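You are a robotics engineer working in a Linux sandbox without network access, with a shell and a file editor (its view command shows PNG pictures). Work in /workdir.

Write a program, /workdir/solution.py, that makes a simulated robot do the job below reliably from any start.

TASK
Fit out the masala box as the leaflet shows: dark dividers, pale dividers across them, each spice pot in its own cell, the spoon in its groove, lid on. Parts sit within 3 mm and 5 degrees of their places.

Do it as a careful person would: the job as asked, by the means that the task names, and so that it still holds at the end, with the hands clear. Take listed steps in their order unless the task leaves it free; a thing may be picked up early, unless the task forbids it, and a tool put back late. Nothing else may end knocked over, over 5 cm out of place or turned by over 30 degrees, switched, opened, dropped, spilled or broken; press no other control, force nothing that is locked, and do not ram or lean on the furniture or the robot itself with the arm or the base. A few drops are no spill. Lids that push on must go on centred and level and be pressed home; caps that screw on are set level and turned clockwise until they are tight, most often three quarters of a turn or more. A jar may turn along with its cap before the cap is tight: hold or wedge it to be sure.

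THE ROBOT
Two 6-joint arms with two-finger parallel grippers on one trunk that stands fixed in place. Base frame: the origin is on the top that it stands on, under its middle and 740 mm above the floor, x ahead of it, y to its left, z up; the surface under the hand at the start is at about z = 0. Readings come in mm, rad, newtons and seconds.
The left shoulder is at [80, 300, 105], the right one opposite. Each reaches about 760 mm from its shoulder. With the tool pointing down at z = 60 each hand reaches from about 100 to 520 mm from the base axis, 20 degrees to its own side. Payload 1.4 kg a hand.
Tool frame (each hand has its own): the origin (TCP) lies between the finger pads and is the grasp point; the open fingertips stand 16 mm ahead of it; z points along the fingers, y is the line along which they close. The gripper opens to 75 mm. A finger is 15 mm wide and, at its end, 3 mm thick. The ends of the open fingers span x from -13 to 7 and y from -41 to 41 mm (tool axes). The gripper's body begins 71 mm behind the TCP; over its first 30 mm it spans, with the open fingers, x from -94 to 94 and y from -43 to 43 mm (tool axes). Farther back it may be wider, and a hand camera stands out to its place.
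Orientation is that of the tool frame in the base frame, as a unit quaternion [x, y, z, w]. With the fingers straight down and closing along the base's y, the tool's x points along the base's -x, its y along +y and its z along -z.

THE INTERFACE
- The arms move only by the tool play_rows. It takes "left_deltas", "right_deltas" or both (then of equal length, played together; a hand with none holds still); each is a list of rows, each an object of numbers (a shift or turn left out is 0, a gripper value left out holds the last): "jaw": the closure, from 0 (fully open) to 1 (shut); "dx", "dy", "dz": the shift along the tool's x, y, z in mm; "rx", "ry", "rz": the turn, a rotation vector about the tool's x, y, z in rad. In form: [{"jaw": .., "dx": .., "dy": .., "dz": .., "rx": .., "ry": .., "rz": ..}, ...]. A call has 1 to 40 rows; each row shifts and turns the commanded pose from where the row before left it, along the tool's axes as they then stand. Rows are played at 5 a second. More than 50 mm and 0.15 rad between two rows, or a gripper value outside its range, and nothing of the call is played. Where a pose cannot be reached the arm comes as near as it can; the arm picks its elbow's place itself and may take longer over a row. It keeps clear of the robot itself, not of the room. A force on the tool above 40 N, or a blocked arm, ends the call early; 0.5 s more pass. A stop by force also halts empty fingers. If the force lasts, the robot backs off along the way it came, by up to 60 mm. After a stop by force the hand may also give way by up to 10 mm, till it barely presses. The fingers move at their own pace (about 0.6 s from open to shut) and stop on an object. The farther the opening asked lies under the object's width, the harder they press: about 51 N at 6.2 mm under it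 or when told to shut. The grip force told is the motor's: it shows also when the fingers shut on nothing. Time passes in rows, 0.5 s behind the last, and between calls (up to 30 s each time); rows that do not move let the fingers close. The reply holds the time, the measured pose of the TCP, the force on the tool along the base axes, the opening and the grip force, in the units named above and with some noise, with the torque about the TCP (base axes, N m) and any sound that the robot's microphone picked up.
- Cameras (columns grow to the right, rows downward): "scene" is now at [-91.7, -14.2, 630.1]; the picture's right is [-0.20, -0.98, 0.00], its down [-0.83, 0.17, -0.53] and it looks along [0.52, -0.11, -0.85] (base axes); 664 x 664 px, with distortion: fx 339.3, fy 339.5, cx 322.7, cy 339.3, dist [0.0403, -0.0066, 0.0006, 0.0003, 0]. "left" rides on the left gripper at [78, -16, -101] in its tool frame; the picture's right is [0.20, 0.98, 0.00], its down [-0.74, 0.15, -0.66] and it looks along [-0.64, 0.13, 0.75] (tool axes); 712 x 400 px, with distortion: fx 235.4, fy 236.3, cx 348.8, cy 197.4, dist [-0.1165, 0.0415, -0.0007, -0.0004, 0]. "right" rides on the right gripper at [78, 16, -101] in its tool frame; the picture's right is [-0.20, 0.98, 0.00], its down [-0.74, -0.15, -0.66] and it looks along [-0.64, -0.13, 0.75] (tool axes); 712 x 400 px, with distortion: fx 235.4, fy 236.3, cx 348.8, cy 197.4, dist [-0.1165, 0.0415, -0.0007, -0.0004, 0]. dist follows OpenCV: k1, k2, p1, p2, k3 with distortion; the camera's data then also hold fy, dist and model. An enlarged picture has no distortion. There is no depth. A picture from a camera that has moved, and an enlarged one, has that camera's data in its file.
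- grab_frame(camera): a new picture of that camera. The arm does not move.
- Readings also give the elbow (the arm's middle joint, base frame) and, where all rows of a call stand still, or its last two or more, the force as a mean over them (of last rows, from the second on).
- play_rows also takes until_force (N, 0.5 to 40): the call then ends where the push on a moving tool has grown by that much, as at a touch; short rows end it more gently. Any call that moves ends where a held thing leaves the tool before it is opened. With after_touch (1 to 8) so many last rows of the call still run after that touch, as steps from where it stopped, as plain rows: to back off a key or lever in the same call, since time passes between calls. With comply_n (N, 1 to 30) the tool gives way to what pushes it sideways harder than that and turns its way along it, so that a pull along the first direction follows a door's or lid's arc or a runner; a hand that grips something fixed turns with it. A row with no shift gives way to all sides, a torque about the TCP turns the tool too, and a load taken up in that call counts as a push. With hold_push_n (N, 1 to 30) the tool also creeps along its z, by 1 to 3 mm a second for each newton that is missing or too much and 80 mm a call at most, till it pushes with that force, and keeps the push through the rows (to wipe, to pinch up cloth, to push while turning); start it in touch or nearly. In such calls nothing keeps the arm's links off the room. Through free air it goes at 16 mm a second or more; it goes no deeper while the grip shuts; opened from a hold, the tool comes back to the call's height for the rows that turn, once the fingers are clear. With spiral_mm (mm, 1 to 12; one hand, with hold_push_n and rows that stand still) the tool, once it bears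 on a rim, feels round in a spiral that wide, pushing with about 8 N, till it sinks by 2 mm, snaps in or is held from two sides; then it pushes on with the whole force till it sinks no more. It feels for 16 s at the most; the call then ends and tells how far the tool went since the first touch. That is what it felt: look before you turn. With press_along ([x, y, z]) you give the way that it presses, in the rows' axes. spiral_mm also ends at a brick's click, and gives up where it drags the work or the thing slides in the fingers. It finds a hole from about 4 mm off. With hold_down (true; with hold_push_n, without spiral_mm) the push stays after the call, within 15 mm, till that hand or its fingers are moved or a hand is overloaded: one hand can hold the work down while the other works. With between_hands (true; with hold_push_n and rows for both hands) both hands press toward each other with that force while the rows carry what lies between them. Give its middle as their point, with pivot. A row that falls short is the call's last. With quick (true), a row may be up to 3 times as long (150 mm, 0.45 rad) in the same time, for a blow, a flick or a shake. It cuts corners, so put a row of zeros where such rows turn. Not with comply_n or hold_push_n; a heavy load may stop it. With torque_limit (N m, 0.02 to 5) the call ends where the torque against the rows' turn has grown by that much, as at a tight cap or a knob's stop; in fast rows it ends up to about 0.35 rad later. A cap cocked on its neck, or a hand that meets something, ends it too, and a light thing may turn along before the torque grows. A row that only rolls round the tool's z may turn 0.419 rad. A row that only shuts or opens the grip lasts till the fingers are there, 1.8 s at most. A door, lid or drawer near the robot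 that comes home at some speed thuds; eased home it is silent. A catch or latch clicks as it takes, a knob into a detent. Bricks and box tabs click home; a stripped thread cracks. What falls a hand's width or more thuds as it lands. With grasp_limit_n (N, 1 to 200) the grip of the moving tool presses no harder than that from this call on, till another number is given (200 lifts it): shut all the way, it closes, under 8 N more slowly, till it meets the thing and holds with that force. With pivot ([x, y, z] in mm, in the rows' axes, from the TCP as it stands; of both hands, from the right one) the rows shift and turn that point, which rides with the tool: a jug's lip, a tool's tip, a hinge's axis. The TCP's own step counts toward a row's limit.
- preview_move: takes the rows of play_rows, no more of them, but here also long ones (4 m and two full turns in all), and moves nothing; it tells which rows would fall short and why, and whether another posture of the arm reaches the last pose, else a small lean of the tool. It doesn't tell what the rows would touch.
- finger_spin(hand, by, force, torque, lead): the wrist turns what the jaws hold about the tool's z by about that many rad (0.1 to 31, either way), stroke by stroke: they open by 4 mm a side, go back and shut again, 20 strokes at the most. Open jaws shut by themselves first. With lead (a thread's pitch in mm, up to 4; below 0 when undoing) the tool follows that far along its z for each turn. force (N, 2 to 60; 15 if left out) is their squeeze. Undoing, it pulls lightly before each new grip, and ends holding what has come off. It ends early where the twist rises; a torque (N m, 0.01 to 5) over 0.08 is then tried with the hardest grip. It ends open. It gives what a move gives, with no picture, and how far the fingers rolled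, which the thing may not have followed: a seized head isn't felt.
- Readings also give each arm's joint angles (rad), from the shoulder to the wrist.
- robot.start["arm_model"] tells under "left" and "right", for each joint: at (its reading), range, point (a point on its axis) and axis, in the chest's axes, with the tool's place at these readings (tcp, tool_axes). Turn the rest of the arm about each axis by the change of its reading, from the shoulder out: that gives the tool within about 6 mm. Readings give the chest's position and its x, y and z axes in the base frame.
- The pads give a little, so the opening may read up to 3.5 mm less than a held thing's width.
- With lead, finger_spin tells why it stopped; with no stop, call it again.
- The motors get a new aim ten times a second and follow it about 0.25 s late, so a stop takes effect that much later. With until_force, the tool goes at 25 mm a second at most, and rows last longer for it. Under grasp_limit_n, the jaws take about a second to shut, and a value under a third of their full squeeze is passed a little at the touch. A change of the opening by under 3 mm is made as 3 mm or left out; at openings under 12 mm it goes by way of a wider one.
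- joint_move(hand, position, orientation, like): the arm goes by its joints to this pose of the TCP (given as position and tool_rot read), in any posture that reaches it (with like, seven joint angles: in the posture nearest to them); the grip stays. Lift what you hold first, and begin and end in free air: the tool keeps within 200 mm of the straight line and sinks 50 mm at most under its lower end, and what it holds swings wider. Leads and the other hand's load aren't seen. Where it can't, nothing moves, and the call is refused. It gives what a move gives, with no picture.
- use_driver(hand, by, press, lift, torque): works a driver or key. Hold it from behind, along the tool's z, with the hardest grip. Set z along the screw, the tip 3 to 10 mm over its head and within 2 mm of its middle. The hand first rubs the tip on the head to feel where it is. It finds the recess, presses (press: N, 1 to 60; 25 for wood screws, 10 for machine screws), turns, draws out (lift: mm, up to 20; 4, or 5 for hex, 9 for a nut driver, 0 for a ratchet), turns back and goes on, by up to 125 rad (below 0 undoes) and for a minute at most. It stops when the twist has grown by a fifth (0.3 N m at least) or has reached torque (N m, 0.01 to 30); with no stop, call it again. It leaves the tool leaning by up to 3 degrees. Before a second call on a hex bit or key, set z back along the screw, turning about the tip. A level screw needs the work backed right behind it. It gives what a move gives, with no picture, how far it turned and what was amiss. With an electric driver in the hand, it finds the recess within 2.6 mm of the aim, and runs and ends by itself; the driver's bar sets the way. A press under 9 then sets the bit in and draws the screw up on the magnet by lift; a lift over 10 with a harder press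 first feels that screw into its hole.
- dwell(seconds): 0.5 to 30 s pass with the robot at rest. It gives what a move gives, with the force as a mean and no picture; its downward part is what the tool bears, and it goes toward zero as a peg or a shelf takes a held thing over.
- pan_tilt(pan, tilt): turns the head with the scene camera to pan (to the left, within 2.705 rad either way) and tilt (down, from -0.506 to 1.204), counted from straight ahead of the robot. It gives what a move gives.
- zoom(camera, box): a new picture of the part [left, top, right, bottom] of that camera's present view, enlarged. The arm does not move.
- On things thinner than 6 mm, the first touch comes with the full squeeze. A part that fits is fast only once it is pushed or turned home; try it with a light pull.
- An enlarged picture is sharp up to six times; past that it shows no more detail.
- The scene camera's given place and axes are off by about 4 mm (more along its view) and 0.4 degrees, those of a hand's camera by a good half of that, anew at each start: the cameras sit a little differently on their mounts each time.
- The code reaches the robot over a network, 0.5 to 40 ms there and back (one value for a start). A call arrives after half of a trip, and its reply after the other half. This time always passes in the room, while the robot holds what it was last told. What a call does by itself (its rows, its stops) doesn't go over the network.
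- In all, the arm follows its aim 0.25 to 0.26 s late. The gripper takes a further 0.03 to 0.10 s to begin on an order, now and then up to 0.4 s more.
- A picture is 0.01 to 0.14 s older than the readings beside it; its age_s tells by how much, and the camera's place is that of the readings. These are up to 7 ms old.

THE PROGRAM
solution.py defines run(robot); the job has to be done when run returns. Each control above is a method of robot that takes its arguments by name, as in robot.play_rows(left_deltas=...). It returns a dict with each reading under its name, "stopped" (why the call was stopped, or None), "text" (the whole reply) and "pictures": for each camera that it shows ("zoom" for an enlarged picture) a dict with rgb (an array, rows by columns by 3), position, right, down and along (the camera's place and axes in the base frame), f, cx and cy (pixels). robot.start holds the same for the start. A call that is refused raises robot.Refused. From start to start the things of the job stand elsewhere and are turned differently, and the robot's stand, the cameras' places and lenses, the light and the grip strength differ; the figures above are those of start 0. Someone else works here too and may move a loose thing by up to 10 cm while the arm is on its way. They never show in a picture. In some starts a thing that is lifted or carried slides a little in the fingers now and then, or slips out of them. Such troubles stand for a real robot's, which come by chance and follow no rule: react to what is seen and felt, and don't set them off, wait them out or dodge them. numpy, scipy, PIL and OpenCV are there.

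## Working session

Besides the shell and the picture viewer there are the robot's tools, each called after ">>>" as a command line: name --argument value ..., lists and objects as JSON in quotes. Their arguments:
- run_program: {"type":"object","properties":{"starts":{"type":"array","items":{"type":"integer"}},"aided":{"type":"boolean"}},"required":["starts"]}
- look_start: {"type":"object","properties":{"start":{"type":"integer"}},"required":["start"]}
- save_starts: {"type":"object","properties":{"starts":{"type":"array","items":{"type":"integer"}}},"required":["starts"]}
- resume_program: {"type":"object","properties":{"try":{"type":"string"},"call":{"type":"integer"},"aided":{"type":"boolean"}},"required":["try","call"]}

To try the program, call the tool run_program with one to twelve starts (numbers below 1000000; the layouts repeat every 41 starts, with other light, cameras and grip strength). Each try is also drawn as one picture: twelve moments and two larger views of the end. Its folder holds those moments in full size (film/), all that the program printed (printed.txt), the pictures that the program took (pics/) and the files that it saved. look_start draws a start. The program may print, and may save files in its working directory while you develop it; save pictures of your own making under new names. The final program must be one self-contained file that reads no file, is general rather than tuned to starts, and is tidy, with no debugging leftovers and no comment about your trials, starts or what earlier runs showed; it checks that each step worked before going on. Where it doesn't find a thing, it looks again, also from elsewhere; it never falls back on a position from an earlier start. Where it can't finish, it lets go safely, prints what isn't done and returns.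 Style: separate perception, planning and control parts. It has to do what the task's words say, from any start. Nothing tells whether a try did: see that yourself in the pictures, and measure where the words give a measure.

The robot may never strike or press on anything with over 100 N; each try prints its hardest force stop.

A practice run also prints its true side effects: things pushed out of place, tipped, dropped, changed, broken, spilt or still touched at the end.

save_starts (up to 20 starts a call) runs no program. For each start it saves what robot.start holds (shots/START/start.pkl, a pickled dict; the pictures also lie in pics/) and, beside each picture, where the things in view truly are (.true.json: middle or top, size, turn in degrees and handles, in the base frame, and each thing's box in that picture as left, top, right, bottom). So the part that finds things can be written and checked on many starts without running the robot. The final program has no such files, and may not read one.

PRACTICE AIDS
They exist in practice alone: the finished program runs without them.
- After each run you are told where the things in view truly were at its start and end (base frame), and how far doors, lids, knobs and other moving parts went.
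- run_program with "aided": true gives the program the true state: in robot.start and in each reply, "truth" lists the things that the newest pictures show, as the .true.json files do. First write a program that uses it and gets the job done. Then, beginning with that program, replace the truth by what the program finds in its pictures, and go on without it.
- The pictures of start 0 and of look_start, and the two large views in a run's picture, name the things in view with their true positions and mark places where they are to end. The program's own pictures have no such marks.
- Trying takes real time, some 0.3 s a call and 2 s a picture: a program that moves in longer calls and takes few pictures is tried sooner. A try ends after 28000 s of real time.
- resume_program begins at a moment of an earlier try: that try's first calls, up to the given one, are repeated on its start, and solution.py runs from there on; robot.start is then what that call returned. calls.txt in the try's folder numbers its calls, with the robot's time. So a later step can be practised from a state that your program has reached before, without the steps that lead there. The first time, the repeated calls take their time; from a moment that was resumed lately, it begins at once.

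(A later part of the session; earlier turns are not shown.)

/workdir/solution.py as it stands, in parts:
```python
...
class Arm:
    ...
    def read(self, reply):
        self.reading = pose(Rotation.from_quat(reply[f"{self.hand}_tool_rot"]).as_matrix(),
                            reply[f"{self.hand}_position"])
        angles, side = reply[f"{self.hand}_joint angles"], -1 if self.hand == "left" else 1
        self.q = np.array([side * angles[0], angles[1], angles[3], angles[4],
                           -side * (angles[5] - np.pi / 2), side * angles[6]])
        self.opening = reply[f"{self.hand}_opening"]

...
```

View /workdir/runs/032_start274/film.png

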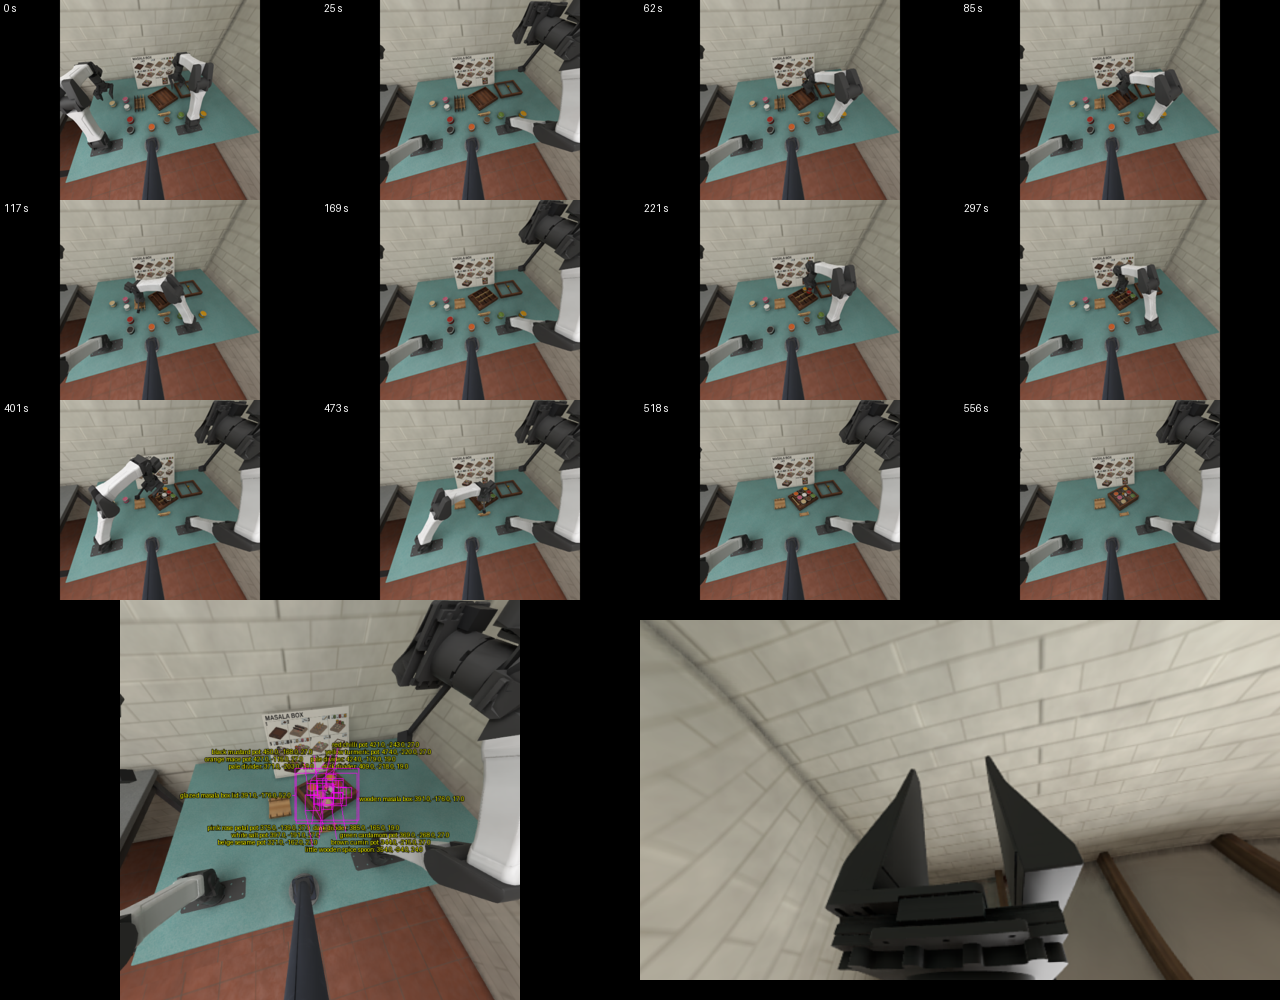

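```bash
cd /workdir/dev; python3 final.py install; wc -l ../solution.py; grep -n -i -E "truth|pickle|open\(|log\(|checkpoint|traceback|start [0-9]|trial|debug" ../solution.py; sed -n 1,340p ../solution.py
```

```text
never used: ['run', '_']
undefined: set()
unused in outline {'eye'}
unused in hides {'eye', 'skin'}
2332 lines
2331 ../solution.py
655:        self.logs = np.log(self.light)
717:        here = np.linalg.norm(np.log(profile[:, 3:-1] / profile[:, 1:-3]), axis=2)
"""Fits out the masala box as its leaflet shows.

Lengths are in mm and angles in rad. A pose is a 4 x 4 matrix; a small change of a pose is a
six-vector (shift, then turn) in that pose's own axes.

The arms' readings are off by more than the parts' play, so each part is guided into its place by
the hand's camera, which sees both the part and the box. The file's sections are geometry, the kit,
estimation, the arms' model, what is known about the table, perception, planning, control, and the
job itself.
"""
import itertools
from contextlib import suppress
from dataclasses import dataclass

import cv2
import numpy as np
from scipy.linalg import block_diag
from scipy.spatial.transform import Rotation

DEG = np.pi / 180
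HANDS = ("left", "right")


class Trouble(Exception):
    """A step did not work out."""


# ======================================================================================
# Geometry
# ======================================================================================

def rot(vector):
    return cv2.Rodrigues(np.array(vector, float))[0]


def rx(angle):
    return rot((angle, 0, 0))


def ry(angle):
    return rot((0, angle, 0))


def rz(angle):
    return rot((0, 0, angle))


def rotvec(R):
    return Rotation.from_matrix(R).as_rotvec()


def pose(R=None, p=(0, 0, 0)):
    T = np.eye(4)
    T[:3, 3] = p
    if R is not None:
        T[:3, :3] = R
    return T


def shift(x=0.0, y=0.0, z=0.0):
    return pose(None, (x, y, z))


def flat(x, y, yaw=0.0, z=0.0):
    """The pose of something that stands upright."""
    return pose(rz(yaw), (x, y, z))


UPRIGHT = flat(0, 0)


def inv(T):
    return pose(T[:3, :3].T, -T[:3, :3].T @ T[:3, 3])


def apply(T, points):
    return np.asarray(points, float) @ T[:3, :3].T + T[:3, 3]


def twist(change):
    return pose(rot(change[3:]), change[:3])


def change(A, B):
    """The six-vector that leads from pose A to pose B."""
    T = inv(A) @ B
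    return np.r_[T[:3, 3], rotvec(T[:3, :3])]


def adjoint(T):
    """Carries a six-vector from the axes of T into those that T is given in."""
    R, p = T[:3, :3], T[:3, 3]
    return np.block([[R, np.cross(p, R.T).T], [np.zeros((3, 3)), R]])


def spread(shifts, turns):
    """A covariance from standard deviations in mm and in degrees."""
    return np.diag(np.r_[np.broadcast_to(shifts, 3), np.broadcast_to(turns, 3) * DEG] ** 2)


def yaw_of(T):
    return np.arctan2(T[1, 0], T[0, 0])


def lean_of(T):
    return np.arccos(np.clip(T[2, 2], -1, 1))


def grounded(T, z=0.0):
    return flat(T[0, 3], T[1, 3], yaw_of(T), z)


def apart(A, B):
    """The level distance between two poses."""
    return np.hypot(*(A[:2, 3] - B[:2, 3]))


def between(A, B, part):
    turn = rotvec(A[:3, :3].T @ B[:3, :3])
    return pose(A[:3, :3] @ rot(turn * part), A[:3, 3] + (B[:3, 3] - A[:3, 3]) * part)


def grid(*axes):
    return np.array(list(itertools.product(*axes)), float)


def circle(radius, z, count):
    angle = np.arange(count) * 2 * np.pi / count
    return np.c_[radius * np.cos(angle), radius * np.sin(angle), np.full(count, z)]


class Shape:
    """A solid of blocks (x0, x1, y0, y1, z0, z1) and upright drums (x, y, radius, z0, z1).

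    Its outline is made of the blocks' creases, the drums' sides and the given rings (x, y, radius, z).
    """

    def __init__(self, blocks=(), drums=(), rings=(), step=3.0, fewest=1):
        blocks = np.array(blocks, float).reshape(-1, 3, 2)
        self.low, self.high = blocks.min(2), blocks.max(2)
        self.drums = np.array(drums, float).reshape(-1, 5)
        self.step = step
        edges = list(self._creases(fewest))
        for x, y, radius, z in rings:
            ring = circle(1.0, 0.0, int(2 * np.pi * radius / step))
            edges.append((ring * radius + (x, y, z), np.cross((0, 0, 1), ring)))
        self.points, self.tangents = (np.vstack(part) for part in zip(*edges))
        lows = [*self.low, *[(x - r, y - r, z0) for x, y, r, z0, _ in self.drums]]
        highs = [*self.high, *[(x + r, y + r, z1) for x, y, r, _, z1 in self.drums]]
        self.bounds = np.array([np.min(lows, 0), np.max(highs, 0)])
        self.corners = grid(*self.bounds.T)

    def _creases(self, fewest):
        axes = np.eye(3)
        for (low, high), a in itertools.product(zip(self.low, self.high), range(3)):
            u, w = (a + 1) % 3, (a + 2) % 3
            count = max(fewest, round((high[a] - low[a]) / self.step))
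            along = low[a] + (np.arange(count) + 0.5) * (high[a] - low[a]) / count
            for at_u, at_w in grid((low[u], high[u]), (low[w], high[w])):
                line = along[:, None] * axes[a] + at_u * axes[u] + at_w * axes[w]
                solid = sum(self.distance(line + 0.05 * (i * axes[u] + j * axes[w])) < 0
                            for i in (-1, 1) for j in (-1, 1))
                line = line[solid % 2 == 1]
                yield line, np.tile(axes[a], (len(line), 1))

    def outline(self, eye):
        """Points on the edges that may show from this eye, and the edges' directions there."""
        points, tangents = [self.points], [self.tangents]
        for x, y, radius, z0, z1 in self.drums:
            way = eye[:2] - (x, y)
            if np.hypot(*way) > 1.1 * radius:
                z = np.arange(z0 + self.step / 2, z1, self.step)
                for side in (-1, 1):
                    angle = np.arctan2(way[1], way[0]) + side * np.arccos(radius / np.hypot(*way))
                    points.append(grid([x + radius * np.cos(angle)], [y + radius * np.sin(angle)], z))
                    tangents.append(np.tile((0.0, 0.0, 1.0), (len(z), 1)))
        return np.vstack(points), np.vstack(tangents)

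    def hides(self, eye, points, skin=0.08):
        """Whether the solid lies between the eye and each point."""
        way = points - eye
        way[np.abs(way) < 1e-9] = 1e-9
        a = (self.low + skin - eye) / way[:, None]
        b = (self.high - skin - eye) / way[:, None]
        enter, leave = np.minimum(a, b).max(2), np.maximum(a, b).min(2)
        hidden = ((enter < leave) & (enter < 1) & (leave > 0)).any(1)
        for x, y, radius, z0, z1 in self.drums:
            off, square = eye[:2] - (x, y), (way[:, :2] ** 2).sum(1)
            middle = -way[:, :2] @ off / square
            half = np.sqrt(np.maximum(middle ** 2 - (off @ off - (radius - skin) ** 2) / square, 0))
            a, b = (z0 + skin - eye[2]) / way[:, 2], (z1 - skin - eye[2]) / way[:, 2]
            enter = np.maximum(middle - half, np.minimum(a, b))
            leave = np.minimum(middle + half, np.maximum(a, b))
            hidden |= (enter < leave) & (enter < 1) & (leave > 0)
        return hidden

    def distance(self, points):
        """How far each point lies from the solid; below zero inside it."""
        def from_gaps(gaps):
            return np.linalg.norm(np.maximum(gaps, 0), axis=-1) + np.minimum(gaps.max(-1), 0)
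        gaps = np.maximum(self.low - points[:, None], points[:, None] - self.high)
        nearest = from_gaps(gaps).min(1, initial=np.inf)
        for x, y, radius, z0, z1 in self.drums:
            gaps = np.c_[np.hypot(points[:, 0] - x, points[:, 1] - y) - radius,
                         np.maximum(z0 - points[:, 2], points[:, 2] - z1)]
            nearest = np.minimum(nearest, from_gaps(gaps))
        return nearest


# ======================================================================================
# The parts of the kit and their places, from the leaflet
#
# Each part's frame lies under its middle. The box's x runs along the groove to the right and
# its y from the groove to the back.
# ======================================================================================

FLOOR, LEDGE, RIM = 6.0, 24.0, 34.0
GRID_Y, PITCH, SLOT = 16.0, 58.0, 2.6
DIVIDER_HALF, DIVIDER_HEIGHT = 87.0, 26.0
POT_RADIUS, POT_HEIGHT = 25.0, 42.0
SPOON_REST_HEIGHT = 12.0
LEAFLET_LEAN = 30 * DEG


def unslotted(half):
    """The stretches of a wall or a divider that lie beside its two slots."""
    inner, outer = PITCH / 2 - SLOT, PITCH / 2 + SLOT
    return (-half, -outer), (-inner, inner), (outer, half)


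def box_shape():
    front, back = GRID_Y - 88, GRID_Y + 88
    blocks = [(-98, 98, -114, 114, 0, FLOOR), (-63, 63, -104, -77, FLOOR, 20),
              (-88, 88, back, 108, FLOOR, RIM), (-88, 88, -108, -104, FLOOR, RIM), (-88, 88, -77, front, FLOOR, RIM)]
    for s in (-1, 1):
        blocks += [(s * 92, s * 98, -114, 114, FLOOR, LEDGE), (-92, 92, s * 108, s * 114, FLOOR, LEDGE),
                   (s * 88, s * 92, -108, 108, FLOOR, RIM), (s * 63, s * 88, -104, -77, FLOOR, RIM)]
        blocks += [(a, b, GRID_Y + s * 85, GRID_Y + s * 88, FLOOR, RIM) for a, b in unslotted(88)]
        blocks += [(s * 85, s * 88, GRID_Y + a, GRID_Y + b, FLOOR, RIM) for a, b in unslotted(85)]
    return Shape(blocks)


def divider_shape(notches_up):
    whole, notched = ((0, 13), (13, 26)) if notches_up else ((13, 26), (0, 13))
    return Shape([(-DIVIDER_HALF, DIVIDER_HALF, -2, 2, *whole)]
                 + [(a, b, -2, 2, *notched) for a, b in unslotted(DIVIDER_HALF)], step=2.0, fewest=7)


def lid_shape():
    blocks = [(-84, 84, -5, 5, 30, 33)]
    for s in (-1, 1):
        blocks += [(s * 93, s * 98, -114, 114, 0, 30), (-93, 93, s * 109, s * 114, 0, 30),
                   (s * 84, s * 98, -114, 114, 30, 33), (-84, 84, s * 100, s * 114, 30, 33)]
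    return Shape(blocks, drums=[(0, 0, 9, 45, 55)])


BOX, LID = box_shape(), lid_shape()
DARK, PALE = divider_shape(True), divider_shape(False)
POT = Shape(drums=[(0, 0, 25.2, 0, 41)], step=2.0,
            rings=[(0, 0, 25.45, 6.65), (0, 0, 25.35, 29.7), (0, 0, 25.6, 41.05), (0, 0, 22.3, 41.9)])
SPOON = Shape([(-56, 35, -4.4, 4.4, 2, 5.4)], drums=[(45, 0, 9, 0.5, 3.2)], step=1.5, fewest=4,
              rings=[(45, 0, 11.1, 6.5), (45, 0, 9.7, 6.5), (45, 0, 6.7, 3.3)])
RACK = Shape([(-55, 55, -50, 50, 0, FLOOR)]
             + [(s * 39, s * 55, y0, y1, FLOOR, 15) for s in (-1, 1)
                for y0, y1 in ((-50, -44.8), (-39.2, -16.8), (-11.2, 11.2), (16.8, 39.2), (44.8, 50))])
SPOON_REST = Shape([(-40, 40, -15, 15, 0, 3), (-40, -32, -15, 15, 3, 12), (32, 40, -15, 15, 3, 12)])
LEAFLET = Shape([(0, 1, -210, 210, 0, 300)], step=6.0)

# Where the dividers stand in their rack, and where they go in the box.
RACKED = [(kind, shift(0, y, FLOOR)) for kind, y in (("dark", 42), ("dark", 14), ("pale", -14), ("pale", -42))]
SLOTS = {"dark": [flat(0, GRID_Y + s * PITCH / 2, 0, FLOOR) for s in (1, -1)],
         "pale": [flat(s * PITCH / 2, GRID_Y, 90 * DEG, FLOOR) for s in (1, -1)]}

# The pots, row by row from the back and each row from the left.
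POT_ROWS = (("yellow", "red", "green"), ("black", "white", "brown"), ("orange", "pink", "beige"))
CELLS = {colour: shift((column - 1) * PITCH, GRID_Y + (1 - row) * PITCH, FLOOR)
         for row, colours in enumerate(POT_ROWS) for column, colour in enumerate(colours)}
GROOVE = shift(0, -90.5, 20)
LID_ON = shift(0, 0, LEDGE)


# ======================================================================================
# Estimation
# ======================================================================================

class Estimate:
    """Numbers that are only roughly known, with one covariance for them all: a Kalman filter.

    Its methods take where, a function that gives a pose, and the unknowns on which that depends.
    """

    def __init__(self):
        self.values, self.cov = np.zeros(0), np.zeros((0, 0))

    def add(self, deviations):
        """Takes in new unknowns that start at zero. Returns their indices."""
        self.values = np.r_[self.values, np.zeros(len(deviations))]
        self.cov = block_diag(self.cov, np.diag(np.square(deviations)))
        return list(range(len(self.values) - len(deviations), len(self.values)))

    def loosen(self, unknowns, deviations):
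        self.cov[unknowns, unknowns] += np.square(deviations)

    def _slopes(self, where, unknowns):
        here, slopes = where(), np.zeros((6, len(self.values)))
        for i in unknowns:
            self.values[i] += 1e-4
            slopes[:, i] = change(here, where()) / 1e-4
            self.values[i] -= 1e-4
        return slopes

    def doubt(self, where, unknowns):
        """The covariance of the pose."""
        H = self._slopes(where, unknowns)
        return H @ self.cov @ H.T

    def surprise(self, where, unknowns, seen, noise):
        miss = change(where(), seen)
        return miss @ np.linalg.solve(self.doubt(where, unknowns) + noise, miss)

    def learn(self, where, unknowns, seen, noise):
        """Takes in that the pose was seen here. A very surprising sight counts for less."""
        noise = noise * max(1.0, self.surprise(where, unknowns, seen, noise) / 25)
        before = self.values
        for _ in range(2):
            H = self._slopes(where, unknowns)
            gain = self.cov @ H.T @ np.linalg.inv(H @ self.cov @ H.T + noise)
            self.values = before + gain @ (change(where(), seen) + H @ (self.values - before))
        self.cov -= gain @ H @ self.cov
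        self.cov = (self.cov + self.cov.T) / 2

# ======================================================================================
# The arms: kinematics, bulk, and the model of what their readings leave out
# ======================================================================================

BASES = {"left": np.array([60.0, 300.0, 0.0]), "right": np.array([60.0, -300.0, 0.0])}
SHOULDER, UPPER_ARM, FOREARM, WRIST = np.array([20.0, 0, 105]), 264.0, np.array([245.0, 0, 60]), 74.0
WRIST_IN_TOOL = np.array([-44.0, 0, -166.3])
TOOL_AXES = np.array([[0, 0, 1.0], [0, 1, 0], [-1, 0, 0]])
JOINT_LOW = np.array([-2.5, -1.45, 0.42, -1.53, -1.53, -2.05])
```

```bash
cd /workdir/dev; cat s/35_world.py s/40_fitting.py; cat final.py
```

```text
# ======================================================================================
# What is known about the table
# ======================================================================================

class Thing:
    """A part with its pose. place is counted from its base: another thing, an arm, or None for the table.

    A part is astray when it has come to rest in some other way than flat on the table or in a place of its
    own. haunts are the bases and places where it has lain or was about to be put.
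    """

    def __init__(self, estimate, name, kind, shape):
        self.estimate, self.name, self.kind, self.shape = estimate, name, kind, shape
        self.base, self.place, self.unknowns, self.astray = None, None, [], False
        self.gripped, self.last_seen, self.haunts = None, None, []
        self.radius, self.score = np.linalg.norm(shape.bounds[1, :2]), 0.0

    @property
    def known(self):
        return self.place is not None and (not isinstance(self.base, Thing) or self.base.known)

    @property
    def pose(self):
        if self.unknowns:
            return self.place @ twist(self.estimate.values[self.unknowns])
        return self.place if self.base is None else self.base.pose @ self.place

    def put(self, base, place):
        self.base, self.place, self.unknowns, self.astray = base, place, [], False

    def stand(self, place, doubt, astray=False):
        """Has it rest loose within about this distance of a pose."""
        self.put(None, place)
        self.unknowns, self.astray = self.estimate.add(np.zeros(6)), astray
        self.nudged(doubt)

    def nudged(self, by):
        if self.unknowns:
            turns = np.array([self.astray, self.astray, self.kind != "pot"]) / self.radius
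            self.estimate.loosen(self.unknowns, by * np.r_[1, 1, self.astray, turns])


class World:
    def __init__(self):
        self.estimate = Estimate()
        self.things = []
        self.leaflet = self._new("leaflet", "leaflet", LEAFLET)
        self.box, self.lid = self._new("box", "box", BOX), self._new("lid", "lid", LID)
        self.rack, self.rest = self._new("divider rack", "rack", RACK), self._new("spoon rest", "rest", SPOON_REST)
        self.spoon = self._new("spoon", "spoon", SPOON, self.rest, shift(z=SPOON_REST_HEIGHT))
        self.dividers = [self._new(f"{kind} divider", kind, DARK if kind == "dark" else PALE, self.rack, place)
                         for kind, place in RACKED]
        self.pots = {colour: self._new(f"{colour} pot", "pot", POT) for colour in CELLS}
        self.table = np.vstack([circle(70, 0, 8)[:, :2] + (x, base[1]) for base in BASES.values() for x in (-180, 60)])

    def _new(self, name, kind, shape, base=None, place=None):
        thing = Thing(self.estimate, name, kind, shape)
        self.things.append(thing)
        if base is not None:
            thing.put(base, place)
            thing.haunts.append((base, place))
        return thing

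    def on(self, base):
        return [thing for thing in self.things if thing.base is base and thing.place is not None]

    def standing(self):
        """The parts that are known to rest loose."""
        return [thing for thing in self.things if thing.unknowns]

    def group(self, thing):
        """The shapes of a thing and of what it carries, with their poses in its frame."""
        return [(thing.shape, np.eye(4))] + [(part.shape, part.place) for part in self.on(thing)]

    def load(self, arm):
        return next(iter(self.on(arm)), None)

    def around(self, thing=None):
        """The shapes and poses of all that is known, but for this thing and what it carries."""
        return [(other.shape, other.pose) for other in self.things
                if other.known and (thing is None or thing not in (other, other.base))]

    def lose(self, thing):
        """Forgets where a thing is. What it carries is taken to have gone with it."""
        for part in (thing, *self.on(thing)):
            if part.known:
                part.last_seen = part.pose
        thing.put(None, None)

    def taken(self, thing, place):
        """Whether something else stands on the table where this thing would at this place."""
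        steps = [np.linspace(low + 6, high - 6, 7) for low, high in thing.shape.bounds.T[:2]]
        footprint = apply(place, grid(*steps, [3]))
        return any(shape.distance(apply(inv(T), footprint)).min() < -1 for shape, T in self.around(thing))

    def widen_table(self, points):
        self.table = cv2.convexHull(np.vstack([self.table, points]).astype(np.float32))[:, 0]

    def inside_table(self, points):
        """How far each point lies inside the table's edge, seen from above."""
        sides = np.roll(self.table, -1, 0) - self.table
        inward = sides[:, ::-1] * (-1, 1) / np.linalg.norm(sides, axis=1)[:, None]
        return (points[:, :2] @ inward.T - (self.table * inward).sum(1)).min(1)


# ======================================================================================
# Perception: pictures, and fitting the parts' edges to them
# ======================================================================================

def camera_pose(picture):
    axes = np.array([picture["right"], picture["down"], picture["along"]]).T
    return pose(Rotation.from_matrix(axes).as_matrix(), picture["position"])


class Lens:
    def __init__(self, picture):
        self.size = np.array(picture["rgb"].shape[1::-1])
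        self.f = np.array([picture["f"], picture.get("fy", picture["f"])])
        # A whole picture lies half a pixel off against the enlarged ones, which have no distortion.
        self.centre = np.array([picture["cx"], picture["cy"]]) - 0.5 * ("dist" in picture)
        self.dist = np.array(picture.get("dist", np.zeros(5)), float)

    def pixels(self, points):
        """Pixels of points in the camera's axes; those behind or beside it land far outside."""
        x, y = np.moveaxis(points[..., :2] / np.maximum(points[..., 2:], 1e-3), -1, 0)
        k1, k2, p1, p2, k3 = self.dist
        r = np.minimum(x * x + y * y, 5.0)
        gain = 1 + r * (k1 + r * (k2 + r * k3))
        bent = np.stack([x * gain + 2 * p1 * x * y + p2 * (r + 2 * x * x),
                         y * gain + 2 * p2 * x * y + p1 * (r + 2 * y * y)], -1)
        return np.where(points[..., 2:] > 5, np.clip(bent * self.f + self.centre, -9999, 9999), -9999.0)

    def rays(self, pixels):
        K = np.array([[self.f[0], 0, self.centre[0]], [0, self.f[1], self.centre[1]], [0, 0, 1]])
        plane = cv2.undistortPoints(np.array(pixels, float)[:, None], K, self.dist)[:, 0]
        return np.c_[plane, np.ones(len(plane))]

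    def shows(self, pixels, border=4):
        return ((pixels > border) & (pixels < self.size - 1 - border)).all(-1)


def chroma(logs):
    """Red and blue against green, which the light's strength does not change."""
    return logs[..., [0, 2]] - logs[..., 1:2]


def sample(image, pixels):
    pixels = pixels.astype(np.float32)
    values = cv2.remap(image, pixels[..., 0], pixels[..., 1], cv2.INTER_LINEAR, borderMode=cv2.BORDER_REPLICATE)
    return values.reshape(*pixels.shape[:2], -1)


class View:
    """A picture, the camera that it comes from, that camera's pose, and a mask of where the robot is in the way."""

    def __init__(self, picture, source, table_chroma=None):
        self.lens, self.source, self.camera = Lens(picture), source, source.pose
        self.light = cv2.GaussianBlur(picture["rgb"].astype(np.float32) + 8, (0, 0), 0.6)
        self.logs = np.log(self.light)
        self.covered = np.zeros(self.logs.shape[:2], np.uint8)
        if table_chroma is not None:
            self.mark_table(table_chroma)

    def mark_table(self, table_chroma):
        """Rates each pixel from 0, the table's colour, to 1, that of something else."""
        unlike = np.linalg.norm(chroma(cv2.GaussianBlur(self.logs, (0, 0), 0.7)) - table_chroma, axis=-1)
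        self.foreign = np.clip((unlike - 0.14) / 0.22, 0, 1).astype(np.float32)

    def project(self, points):
        return self.lens.pixels(apply(inv(self.camera), points))

    def on_level(self, pixels, z=0.0):
        """The points at height z that these pixels show."""
        rays = self.lens.rays(pixels) @ self.camera[:3, :3].T
        return self.camera[:3, 3] + rays * ((z - self.camera[2, 3]) / np.minimum(rays[:, 2:], -1e-3))

    def slid(self, point, z):
        """The point at height z that shows at the same pixel as this one."""
        eye = self.camera[:3, 3]
        return eye + (point - eye) * (eye[2] - z) / (eye[2] - point[2])

    def cover(self, points, margin=3.0):
        """Masks the convex hull of these points."""
        local = apply(inv(self.camera), points)
        pixels = self.lens.pixels(local[local[:, 2] > 5])
        if len(pixels) >= 3:
            hull = cv2.convexHull(np.round(pixels).astype(np.int32))
            cv2.fillConvexPoly(self.covered, hull, 1)
            cv2.polylines(self.covered, [hull], True, 1, max(1, int(2 * margin)))

    def open_at(self, pixels):
        inside = self.lens.shows(pixels)
        column, row = np.moveaxis(np.where(inside[..., None], pixels, 0).astype(int), -1, 0)
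        return inside & (self.covered[row, column] == 0)


def hidden_by(solids, eye, points, skin=0.08):
    """Whether any of the solids, each a shape and its pose, hides each point from the eye."""
    hidden = np.zeros(points.shape[:-1], bool)
    for shape, T in solids:
        back = inv(T)
        hidden |= shape.hides(apply(back, eye), apply(back, points.reshape(-1, 3)), skin).reshape(hidden.shape)
    return hidden


def edge_peaks(image, pixels, normals, reach, stride, polarity=None, count=4):
    """The strongest steps of an image along each normal: their offsets in pixels and their sizes.

    Without a polarity any step counts, and its size is taken in proportion to the brightness.
    """
    offsets = np.arange(-reach - 2, reach + 3) * stride
    line = pixels[:, None] + offsets[:, None] * normals[:, None]
    along = (normals[:, ::-1] * (-stride, stride))[:, None]
    profile = sum(sample(image, line + k * along) for k in range(-2, 3)) / 5
    step = profile[:, 2:] - profile[:, :-2]
    size = np.linalg.norm(step, axis=2) if polarity is None else step[..., 0] * polarity[:, None]
    before, here, after = size[:, :-2], size[:, 1:-1], size[:, 2:]
    peak = (here > before) & (here >= after) & (here > 0)
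    between_pixels = np.where(peak, 0.5 * (before - after) / np.minimum(before - 2 * here + after, -1e-9), 0)
    if polarity is None:
        here = np.linalg.norm(np.log(profile[:, 3:-1] / profile[:, 1:-3]), axis=2)
    best = np.argsort(-here * peak, axis=1)[:, :count]
    return (np.take_along_axis(offsets[2:-2] + stride * between_pixels, best, 1),
            np.take_along_axis(here * peak, best, 1))


def alone(shape):
    return [(shape, np.eye(4))]


class Fit:
    """Finds the pose of a rigid group of parts from their edges in one or more views.

    parts are shapes with their poses in the group's frame, others are solids that stand around.
    guess and cov tell what is known beforehand. The result is in pose; score tells from 0 to 1
    how well the edges were met, count how many points of them were in view, and noise is the
    covariance that the pictures alone leave.
    """

    def __init__(self, views, parts, guess, cov, others=(), starts=120):
        self.views, self.parts, self.others = views, parts, list(others)
        self.guess, self.cov, self.pose = guess, cov, guess
        self.score, self.count, self.noise = 0.0, 0, cov
        self.random = np.random.default_rng(0)
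        # Silhouettes against the table lead from a rough guess; all the edges finish.
        search = cov
        for _ in range(2 if self._swing(cov) > 7 else 0):
            if self._step(True, search, starts):
                search = search / 6
        while self._swing(search) > 5 and self._step(False, search, starts):
            search = search / 4
        for narrower, tries in ((1, starts), (16, starts // 6), (100, 1)):
            if not self._step(False, search / narrower, tries):
                self.score = 0.0

    def _swing(self, cov):
        """By how many pixels the edges move, typically, within this covariance."""
        slopes = [self._edges(view, 150)[3] for view in self.views]
        return max((np.sqrt(np.mean((J @ cov * J).sum(1))) for J in slopes if len(J)), default=0.0)

    def _solids(self):
        return [(shape, self.pose @ T) for shape, T in self.parts] + self.others

    def _edges(self, view, most):
        """The edge points in view: pixels, normals, and how each moves along its normal with the pose."""
        eye, points, tangents = view.camera[:3, 3], [], []
        for shape, T in self.parts:
            p, t = shape.outline(apply(inv(self.pose @ T), eye))
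            points.append(apply(T, p))
            tangents.append(t @ T[:3, :3].T)
        points, tangents = np.vstack(points), np.vstack(tangents)
        to_camera = inv(view.camera) @ self.pose
        keep = np.flatnonzero(view.open_at(view.lens.pixels(apply(to_camera, points))))
        keep = self.random.permutation(keep)[:3 * most]
        keep = keep[~hidden_by(self._solids(), eye, apply(self.pose, points[keep]))][:most]
        points, tangents = points[keep], tangents[keep]
        pixels = view.lens.pixels(apply(to_camera, points))
        moves = np.stack([view.lens.pixels(apply(to_camera, points + 0.01 * axis)) - pixels
                          for axis in np.eye(3)], 1) / 0.01
        along = np.einsum("ni,nij->nj", tangents, moves)
        normals = along[:, ::-1] * (1, -1) / (np.linalg.norm(along, axis=1)[:, None] + 1e-9)
        slopes = np.einsum("nij,nj->ni", moves, normals)
        return points, pixels, normals, np.c_[slopes, np.cross(points, slopes)]

    def _matches(self, view, by_silhouette, search, most):
        """For each edge point in view: its slopes, and the offsets and worth of the steps it may lie on."""
        _, pixels, normals, J = self._edges(view, 3 * most if by_silhouette else most)
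        if len(J) < 4:
            return None
        reach = 3 * np.sqrt(np.percentile((J @ search * J).sum(1), 90)) + 3
        if not by_silhouette:
            stride = max(1.0, reach / 20)
            image = view.light if stride < 1.3 else cv2.GaussianBlur(view.light, (0, 0), 0.5 * stride)
            offsets, sizes = edge_peaks(image, pixels, normals, int(reach / stride), stride, count=5)
            return J, offsets, sizes ** 2 / (sizes ** 2 + 0.06 ** 2)
        gap = max(2.0, view.lens.f[0] / 300)
        beside = (view.on_level(pixels + side * gap * normals, 0.2) for side in (-1, 1))
        behind, ahead = (hidden_by(self._solids(), view.camera[:3, 3], points, 0) for points in beside)
        rim = behind != ahead
        if rim.sum() < 25:
            return None
        stride = max(1.0, reach / 30)
        image = cv2.GaussianBlur(view.foreign, (0, 0), 0.6 * stride)
        offsets, sizes = edge_peaks(image, pixels[rim], normals[rim], int(reach / stride), stride,
                                    np.where(ahead[rim], 1, -1), 5)
        return J[rim], offsets, sizes ** 2 / (sizes ** 2 + 0.2 ** 2)

    def _step(self, by_silhouette, search, tries):
        """Slides the edges onto the pictures' steps from many starts and keeps the best outcome."""
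        found = [self._matches(view, by_silhouette, search, 350 if tries > 1 else 1500) for view in self.views]
        found = [match for match in found if match]
        if not found:
            return False
        J, offsets, worth = (np.vstack(part) for part in zip(*found))
        prior, so_far = np.linalg.inv(self.cov), change(self.guess, self.pose)
        moves = self.random.normal(size=(tries, 6)) @ np.linalg.cholesky(search).T * 1.2
        moves[0] = 0
        swing = np.sqrt(np.mean((J @ search * J).sum(1)))
        finest = max(2.0 if by_silhouette else 1.0, swing / 6)
        products = (J[:, :, None] * J[:, None]).reshape(len(J), 36)
        for width in np.geomspace(max(swing / 1.5, finest), finest, 7):
            misses = offsets - (moves @ J.T)[..., None]
            weights = worth / (1 + (misses / width) ** 2) ** 2
            nearest = weights.argmax(2)[..., None]
            weights, misses = (np.take_along_axis(part, nearest, 2)[..., 0] for part in (weights, misses))
            trust = min(1.0, 300 / len(J)) / width ** 2
            information = trust * (weights @ products).reshape(-1, 6, 6)
            pull = trust * (weights * misses) @ J - (so_far + moves) @ prior
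            moves += np.linalg.solve(information + prior, pull[..., None])[..., 0]
        total = so_far + moves
        best = np.argmax(weights.mean(1) - 0.002 * (total @ prior * total).sum(1))
        self.pose = self.pose @ twist(moves[best])
        self.score, self.count = weights[best].mean(), len(J)
        self.noise = np.linalg.inv(information[best] + 1e-4 * prior)
        return True

# builds dev/final_solution.py: the parts without the development lines; "install" copies it to /workdir/solution.py
import glob,re,ast,sys,collections
src=''.join(open(f).read() for f in sorted(glob.glob('/workdir/dev/s/*.py')))
lines=[l for l in src.split('\n') if not re.match(r'\s*(if better: )?(log|checkpoint)\(',l)]
out='\n'.join(lines).rstrip('\n')+'\n'
tree=ast.parse(out)
open('/workdir/dev/final_solution.py','w').write(out)
for i,l in enumerate(out.split('\n'),1):
    if len(l)>120: print('long',i,len(l))
    if l!=l.rstrip(): print('trailing',i)
import builtins
defs=collections.Counter();uses=collections.Counter()
for n in ast.walk(tree):
    if isinstance(n,(ast.FunctionDef,ast.ClassDef)): defs[n.name]+=1
    elif isinstance(n,ast.Name): (uses if isinstance(n.ctx,ast.Load) else defs)[n.id]+=1
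    elif isinstance(n,ast.Attribute): (uses if isinstance(n.ctx,ast.Load) else defs)[n.attr]+=1
    elif isinstance(n,ast.arg): defs[n.arg]+=1
    elif isinstance(n,ast.alias): defs[n.asname or n.name]+=1
    elif isinstance(n,ast.ExceptHandler) and n.name: defs[n.name]+=1
print('never used:',[k for k in defs if k not in uses and not k.startswith('__')])
print('undefined:',{n.id for n in ast.walk(tree) if isinstance(n,ast.Name) and n.id not in defs and not hasattr(builtins,n.id)})
for f in ast.walk(tree):
    if isinstance(f,ast.FunctionDef):
        st={n.id for n in ast.walk(f) if isinstance(n,ast.Name) and isinstance(n.ctx,ast.Store)}|{a.arg for a in f.args.args}
        ld={n.id for n in ast.walk(f) if isinstance(n,ast.Name) and isinstance(n.ctx,ast.Load)}
        if st-ld-{'_','self'}: print('unused in',f.name,st-ld-{'_','self'})
print(len(out.split('\n')),'lines')
if 'install' in sys.argv: open('/workdir/solution.py','w').write(out)
```

```bash
cd /workdir/dev; cat s/45_search.py; grep -n -B3 "^# =====" ../solution.py | grep -A3 -B1 -E "^[0-9]+-.+" | head -80; tail -20 ../solution.py
```

```text
# ======================================================================================
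# Perception: finding the parts from afar, by their colours on a top-down map
# ======================================================================================

# Red and blue against green, and brightness, all as logarithms. The pots' bands are counted from the table beside them.
POT_COLOURS = {"yellow": (0.52, -1.3, -0.1), "red": (1.27, -0.09, -1.23), "green": (0.04, -0.62, -0.14),
               "black": (0.29, -0.03, -1.22), "white": (0.24, -0.01, 0.08), "brown": (0.55, -0.3, -0.69),
               "orange": (0.88, -0.69, -0.69), "pink": (0.81, 0.22, -0.59), "beige": (0.34, -0.23, -0.1)}
KNOB_COLOUR, SPOON_COLOUR = (0.5, -1.1, -0.2), (0.38, -0.34, -0.05)
MATERIALS = {"wood": ((0.36, -0.29, -0.7), (0.17, 0.17, 0.6)), "pale": ((0.15, -0.34, 0.1), (0.17, 0.17, 0.35)),
             "dark": ((0.1, -0.12, -1.2), (0.25, 0.25, 0.45)), "paper": ((0.02, -0.07, 0.35), (0.09, 0.09, 0.4))}


def table_colour(view):
    """The commonest chroma in front of the robot, and the brightness that goes with it."""
    pixels = view.project(grid(np.arange(0, 600, 8), np.arange(-500, 500, 8), [0]))
    logs = sample(view.logs, pixels[None, view.open_at(pixels)])[0]
    tints = chroma(logs)
    counts, reds, blues = np.histogram2d(*tints.T, bins=50, range=((-1, 1), (-1, 1)))
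    red, blue = np.unravel_index(cv2.blur(counts, (3, 3)).argmax(), counts.shape)
    alike = np.hypot(*(tints - (reds[red] + 0.02, blues[blue] + 0.02)).T) < 0.1
    return np.median(tints[alike], 0), np.median(logs[alike, 1])


def frame_of(x, y, width):
    """The four strips that lie round a rectangle of these half sizes."""
    return [(-x - width, x + width, s * y, s * (y + width)) for s in (-1, 1)] + \
           [(s * x, s * (x + width), -y, y) for s in (-1, 1)]


def pattern_of(thing, world):
    """How a thing looks from above: the height to look at, and strips that show or lack a material."""
    if thing.kind == "box":
        return 20, [("wood", 1.0, frame_of(76, 92, 16)), ("foreign", 0.7, [(-70, 70, -85, 85)]),
                    ("wood", -0.7, frame_of(110, 126, 12))]
    if thing.kind == "lid":
        return 24, [("wood", 1.0, frame_of(86, 102, 12)), ("wood", -0.3, frame_of(112, 128, 10)),
                    ("wood", -1.0, [(-62, 62, 22, 78), (-62, 62, -78, -22)])]
    if thing.kind == "leaflet":
        return 0, [("paper", 1.0, [(3, 110, -195, 195)]), ("paper", -1.0, [(-30, -6, -210, 210)]),
                   ("paper", -0.5, [(-20, 70, 235, 265), (-20, 70, -265, -235)])]
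    if thing.kind == "rack":
        strips = [(part.kind, 0.3, [(-85, 85, part.place[1, 3] - 5, part.place[1, 3] + 5)]) for part in world.on(thing)]
        return 20, strips + [("foreign", 0.5, [(-50, 50, -45, 45)]), ("foreign", -0.5, frame_of(100, 62, 10))]
    if thing.kind == "rest":
        return 12, [("pale", 1.0, [(-52, 52, -4, 4)]), ("foreign", 0.3, [(-38, 38, -11, 11)]),
                    ("foreign", -1.0, frame_of(64, 24, 10))]
    raise ValueError(thing.kind)


class TopView:
    """A view laid out as a map at one height."""

    CELL, LOW, HIGH = 3.0, np.array([-200.0, -850.0]), np.array([950.0, 900.0])

    def __init__(self, view, z, brightness):
        x, y = np.meshgrid(*(np.arange(a, b, self.CELL) for a, b in zip(self.LOW, self.HIGH)))
        self.points = np.stack([x, y, np.full_like(x, z)], -1)
        pixels = view.project(self.points)
        logs = sample(view.logs, pixels)
        self.open = view.open_at(pixels)
        self.colour = np.dstack([chroma(logs), logs[..., 1] - brightness])
        self.foreign = sample(view.foreign, pixels)[..., 0]

    def material(self, name):
        if name == "foreign":
            share = self.foreign
        else:
            middle, width = MATERIALS[name]
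            share = np.exp(-0.5 * (((self.colour - middle) / width) ** 2).sum(-1))
        return np.where(self.open, share, 0.3).astype(np.float32)

    def table_points(self):
        """The outline of the largest patch of the table's colour."""
        bare = cv2.morphologyEx((self.open & (self.foreign < 0.1)).astype(np.uint8), cv2.MORPH_OPEN, np.ones((5, 5)))
        _, labels, stats, _ = cv2.connectedComponentsWithStats(bare)
        large = 1 + np.flatnonzero(stats[1:, cv2.CC_STAT_AREA] * self.CELL ** 2 > 100 ** 2)
        return self.points[np.isin(labels, large)][:, :2]

    def _peaks(self, scores, count, gap):
        scores = scores.copy()
        for _ in range(count):
            row, column = np.unravel_index(scores.argmax(), scores.shape)
            yield scores[row, column], row, column
            cv2.circle(scores, (int(column), int(row)), int(gap / self.CELL), -9, -1)

    def places(self, pattern, allowed, count=3):
        """The poses at which a pattern fits best."""
        reach = int(1.42 * max(np.abs(strips).max() for _, _, strips in pattern) / self.CELL) + 1
        offsets = np.stack(np.meshgrid(*[np.arange(-reach, reach + 1) * self.CELL] * 2), -1)
        maps = {name: self.material(name) for name, _, _ in pattern}
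        yaws, scores = np.arange(0, 360, 6) * DEG, []
        for yaw in yaws:
            x, y = np.moveaxis(offsets @ rz(yaw)[:2, :2], -1, 0)
            kernels = dict.fromkeys(maps, 0.0)
            for name, weight, strips in pattern:
                inside = np.any([((x - a) * (x - b) <= 0) & ((y - c) * (y - d) <= 0) for a, b, c, d in strips], 0)
                kernels[name] = kernels[name] + weight * inside / inside.sum()
            scores.append(sum(cv2.filter2D(maps[name], -1, kernels[name].astype(np.float32)) for name in maps))
        best, which = np.where(allowed, np.max(scores, 0), -9).astype(np.float32), np.argmax(scores, 0)
        return [flat(*self.points[row, column, :2], yaws[which[row, column]])
                for _, row, column in self._peaks(best, count, 30)]

    def discs(self, allowed, count):
        """The places that look most like a pot's top: an even disc that differs from what lies round it."""
        offsets = np.arange(-12, 13) * self.CELL
        radius = np.hypot(*np.meshgrid(offsets, offsets))
        disc, ring = (((a <= radius) & (radius <= b)).astype(np.float32) for a, b in ((0, 17), (28, 35)))
        disc, ring = disc / disc.sum(), ring / ring.sum()
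        colour = (self.colour * (1, 1, 0.6)).astype(np.float32)
        inner = cv2.filter2D(colour, -1, disc)
        uneven = np.sqrt(np.maximum(cv2.filter2D(colour ** 2, -1, disc) - inner ** 2, 0).sum(-1))
        foreign = self.material("foreign")
        scores = cv2.filter2D(foreign, -1, disc) - cv2.filter2D(foreign, -1, ring) - 1.5 * uneven
        peaks = self._peaks(np.where(allowed & self.open, scores, -9).astype(np.float32), count, 36)
        return [flat(*self.points[row, column, :2]) for score, row, column in peaks if score > 0.05]

    def patches(self, colour, table_chroma, size, weights, count):
        """The points where a patch of about this size has most of a colour."""
        off = (self.colour - np.r_[table_chroma, 0.15] - colour) / (2 * colour_scatter(colour))
        share = np.exp(-0.5 * (off ** 2).sum(-1)) * self.open * weights
        scores = cv2.GaussianBlur(share.astype(np.float32), (0, 0), size / self.CELL)
        return [self.points[row, column] for score, row, column in self._peaks(scores, count, 45) if score > 0.01]


def band_colour(view, pot, others):
    """The colour of the band of a pot at this pose, or None where too little shows. Its top may glare."""
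    eye = view.camera[:3, 3]
    band = np.vstack([circle(25.5, z, 48) for z in (11, 15, 21, 25)])
    sight = apply(inv(pot), eye) - band
    band = apply(pot, band[(band * sight)[:, :2].sum(1) > 0.12 * 25.5 * np.linalg.norm(sight, axis=1)])
    table = np.vstack([circle(radius, 0, 40) for radius in (38, 46, 54, 62)]) + pot[:3, 3] * (1, 1, 0)
    band, table = (view.project(points)[view.open_at(view.project(points)) & ~hidden_by(others, eye, points)]
                   for points in (band, table))
    table = table[view.foreign[tuple(table.astype(int).T[::-1])] < 0.1]
    if min(len(band), len(table)) < 8:
        return None
    logs = np.median(sample(view.logs, band[None])[0], 0) - np.median(sample(view.logs, table[None])[0], 0)
    return np.r_[chroma(logs), logs[1]]


def colour_scatter(colour):
    """By how much the looks of a colour differ from one light to another."""
    return np.r_[0.03 + (0.07, 0.11) * np.abs(np.subtract(colour, POT_COLOURS["white"]))[:2], 0.14]


def colour_name(colour):
    """The pot whose band has this colour, or None if that is not plain."""
    (gap, name), (next_gap, _) = sorted((np.linalg.norm((colour - band) / colour_scatter(band)), name)
                                        for name, band in POT_COLOURS.items())[:2]
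    log(f'   colour {name} {colour * 100} gaps {gap:.1f} {next_gap:.1f}')
    return name if gap < 5.5 and next_gap - gap > 0.8 else None


def fit_any_way(view, thing, marks, others):
    """The best fit of a loose part, however it lies, with its middle, knob or bowl near one of these points."""
    if thing.kind == "pot":
        mark, beside, turn, flips = shift(z=POT_HEIGHT / 2), 7, 0.01, [np.eye(4), pose(rx(np.pi))]
        attitudes = [rz(i * 2 * np.pi / count) @ ry(lean * DEG)
                     for lean, count in ((0, 1), (42, 8), (90, 12), (180, 1)) for i in range(count)]
    else:
        mark, round_to = (shift(z=50), 180) if thing.kind == "lid" else (shift(45, 0, 4), 360)
        beside, turn, flips = 3, 5, [np.eye(4)]
        attitudes = [rz(yaw * DEG) for yaw in range(0, round_to, 10)]

    def fit(at, beside, lean):
        sight = np.r_[apply(inv(at), view.camera[:3, 3]), 0, 0, 0]
        cov = spread(beside, (lean, lean, turn)) + np.outer(sight, sight) * 12 ** 2 / (sight @ sight)
        return Fit([view], alone(thing.shape), at @ inv(mark), adjoint(mark) @ cov @ adjoint(mark).T, others, 150)

    def merit(fit):
        return fit.score * min(1.0, fit.count / 250) ** 0.25

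    fits = [fit(pose(R, point), beside, 9) for point in marks for R in attitudes]
    for _ in range(2):
        fits.sort(key=merit, reverse=True)
        fits = fits[:1] + [fit(rough.pose @ mark @ flip, 3, 4) for rough in fits[:3] for flip in flips]
    return max(fits, key=merit)
25-    """A step did not work out."""
26-
27-
28:# ======================================================================================
29-# Geometry
30:# ======================================================================================
--
207-        return nearest
208-
209-
210:# ======================================================================================
--
212-#
213-# Each part's frame lies under its middle. The box's x runs along the groove to the right and
214-# its y from the groove to the back.
215:# ======================================================================================
--
279-LID_ON = shift(0, 0, LEDGE)
280-
281-
282:# ======================================================================================
283-# Estimation
284:# ======================================================================================
--
329-        self.cov -= gain @ H @ self.cov
330-        self.cov = (self.cov + self.cov.T) / 2
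331-
332:# ======================================================================================
333-# The arms: kinematics, bulk, and the model of what their readings leave out
334:# ======================================================================================
--
494-        return tool_at(self.hand, q)
495-
496-
497:# ======================================================================================
498-# What is known about the table
499:# ======================================================================================
--
599-        return (points[:, :2] @ inward.T - (self.table * inward).sum(1)).min(1)
600-
601-
602:# ======================================================================================
603-# Perception: pictures, and fitting the parts' edges to them
604:# ======================================================================================
--
831-        return True
832-
833-
834:# ======================================================================================
835-# Perception: finding the parts from afar, by their colours on a top-down map
836:# ======================================================================================
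--
1009-        fits = fits[:1] + [fit(rough.pose @ mark @ flip, 3, 4) for rough in fits[:3] for flip in flips]
1010-    return max(fits, key=merit)
1011-
1012:# ======================================================================================
1013-# Perception: the cameras at work
1014:# ======================================================================================
--
1385-        return True
1386-
1387-
1388:# ======================================================================================
1389-# Planning
1390:# ======================================================================================
--
1784-                    break
1785-
1786-
1787:# ======================================================================================
1788-# Control
1789:# ======================================================================================
--
1931-        self.play(arm, [arm.aim], 1 - opening / FULL_OPENING)
1932-
1933-
1934:# ======================================================================================
1935-# The job
1936:# ======================================================================================
            except Trouble:
                self.back_off()
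        print("The hands could not be cleared.")

    def undone(self):
        """The names of the parts that are not in their places."""
        return [thing.name for thing in self.world.things if thing.kind in HANDLING and not self.placed(thing, ALLOWED)]


def run(robot):
    job = Job(robot)
    try:
        job.prepare()
        job.fit_out()
    except Exception as trouble:  # whatever went wrong, the hands still have to let go safely
        print(f"Stopped: {trouble}.")
        job.back_off()
    job.clear_hands()
    undone = job.undone()
    print(f"Not in place: {', '.join(undone)}." if undone else "The masala box is fitted out.")
```

```bash
cd /workdir/dev; for f in s/25_estimate.py s/45_search.py; do echo >> $f; done; python3 final.py install; python3 -c "
import re
t=open('/workdir/solution.py').read()
print([t[:m.start()].count('\n') for m in re.finditer(r'[^\n#]\n\n# ====',t)], t.count('\n\n\n\n'))"; cp ../solution.py final_033.py; cp -r s s_033; md5sum ../solution.py
```

```text
never used: ['run', '_']
undefined: set()
unused in outline {'eye'}
unused in hides {'eye', 'skin'}
2334 lines
[] 0
1005d0f9cb713a3f9df84afcf1431453  ../solution.py
```

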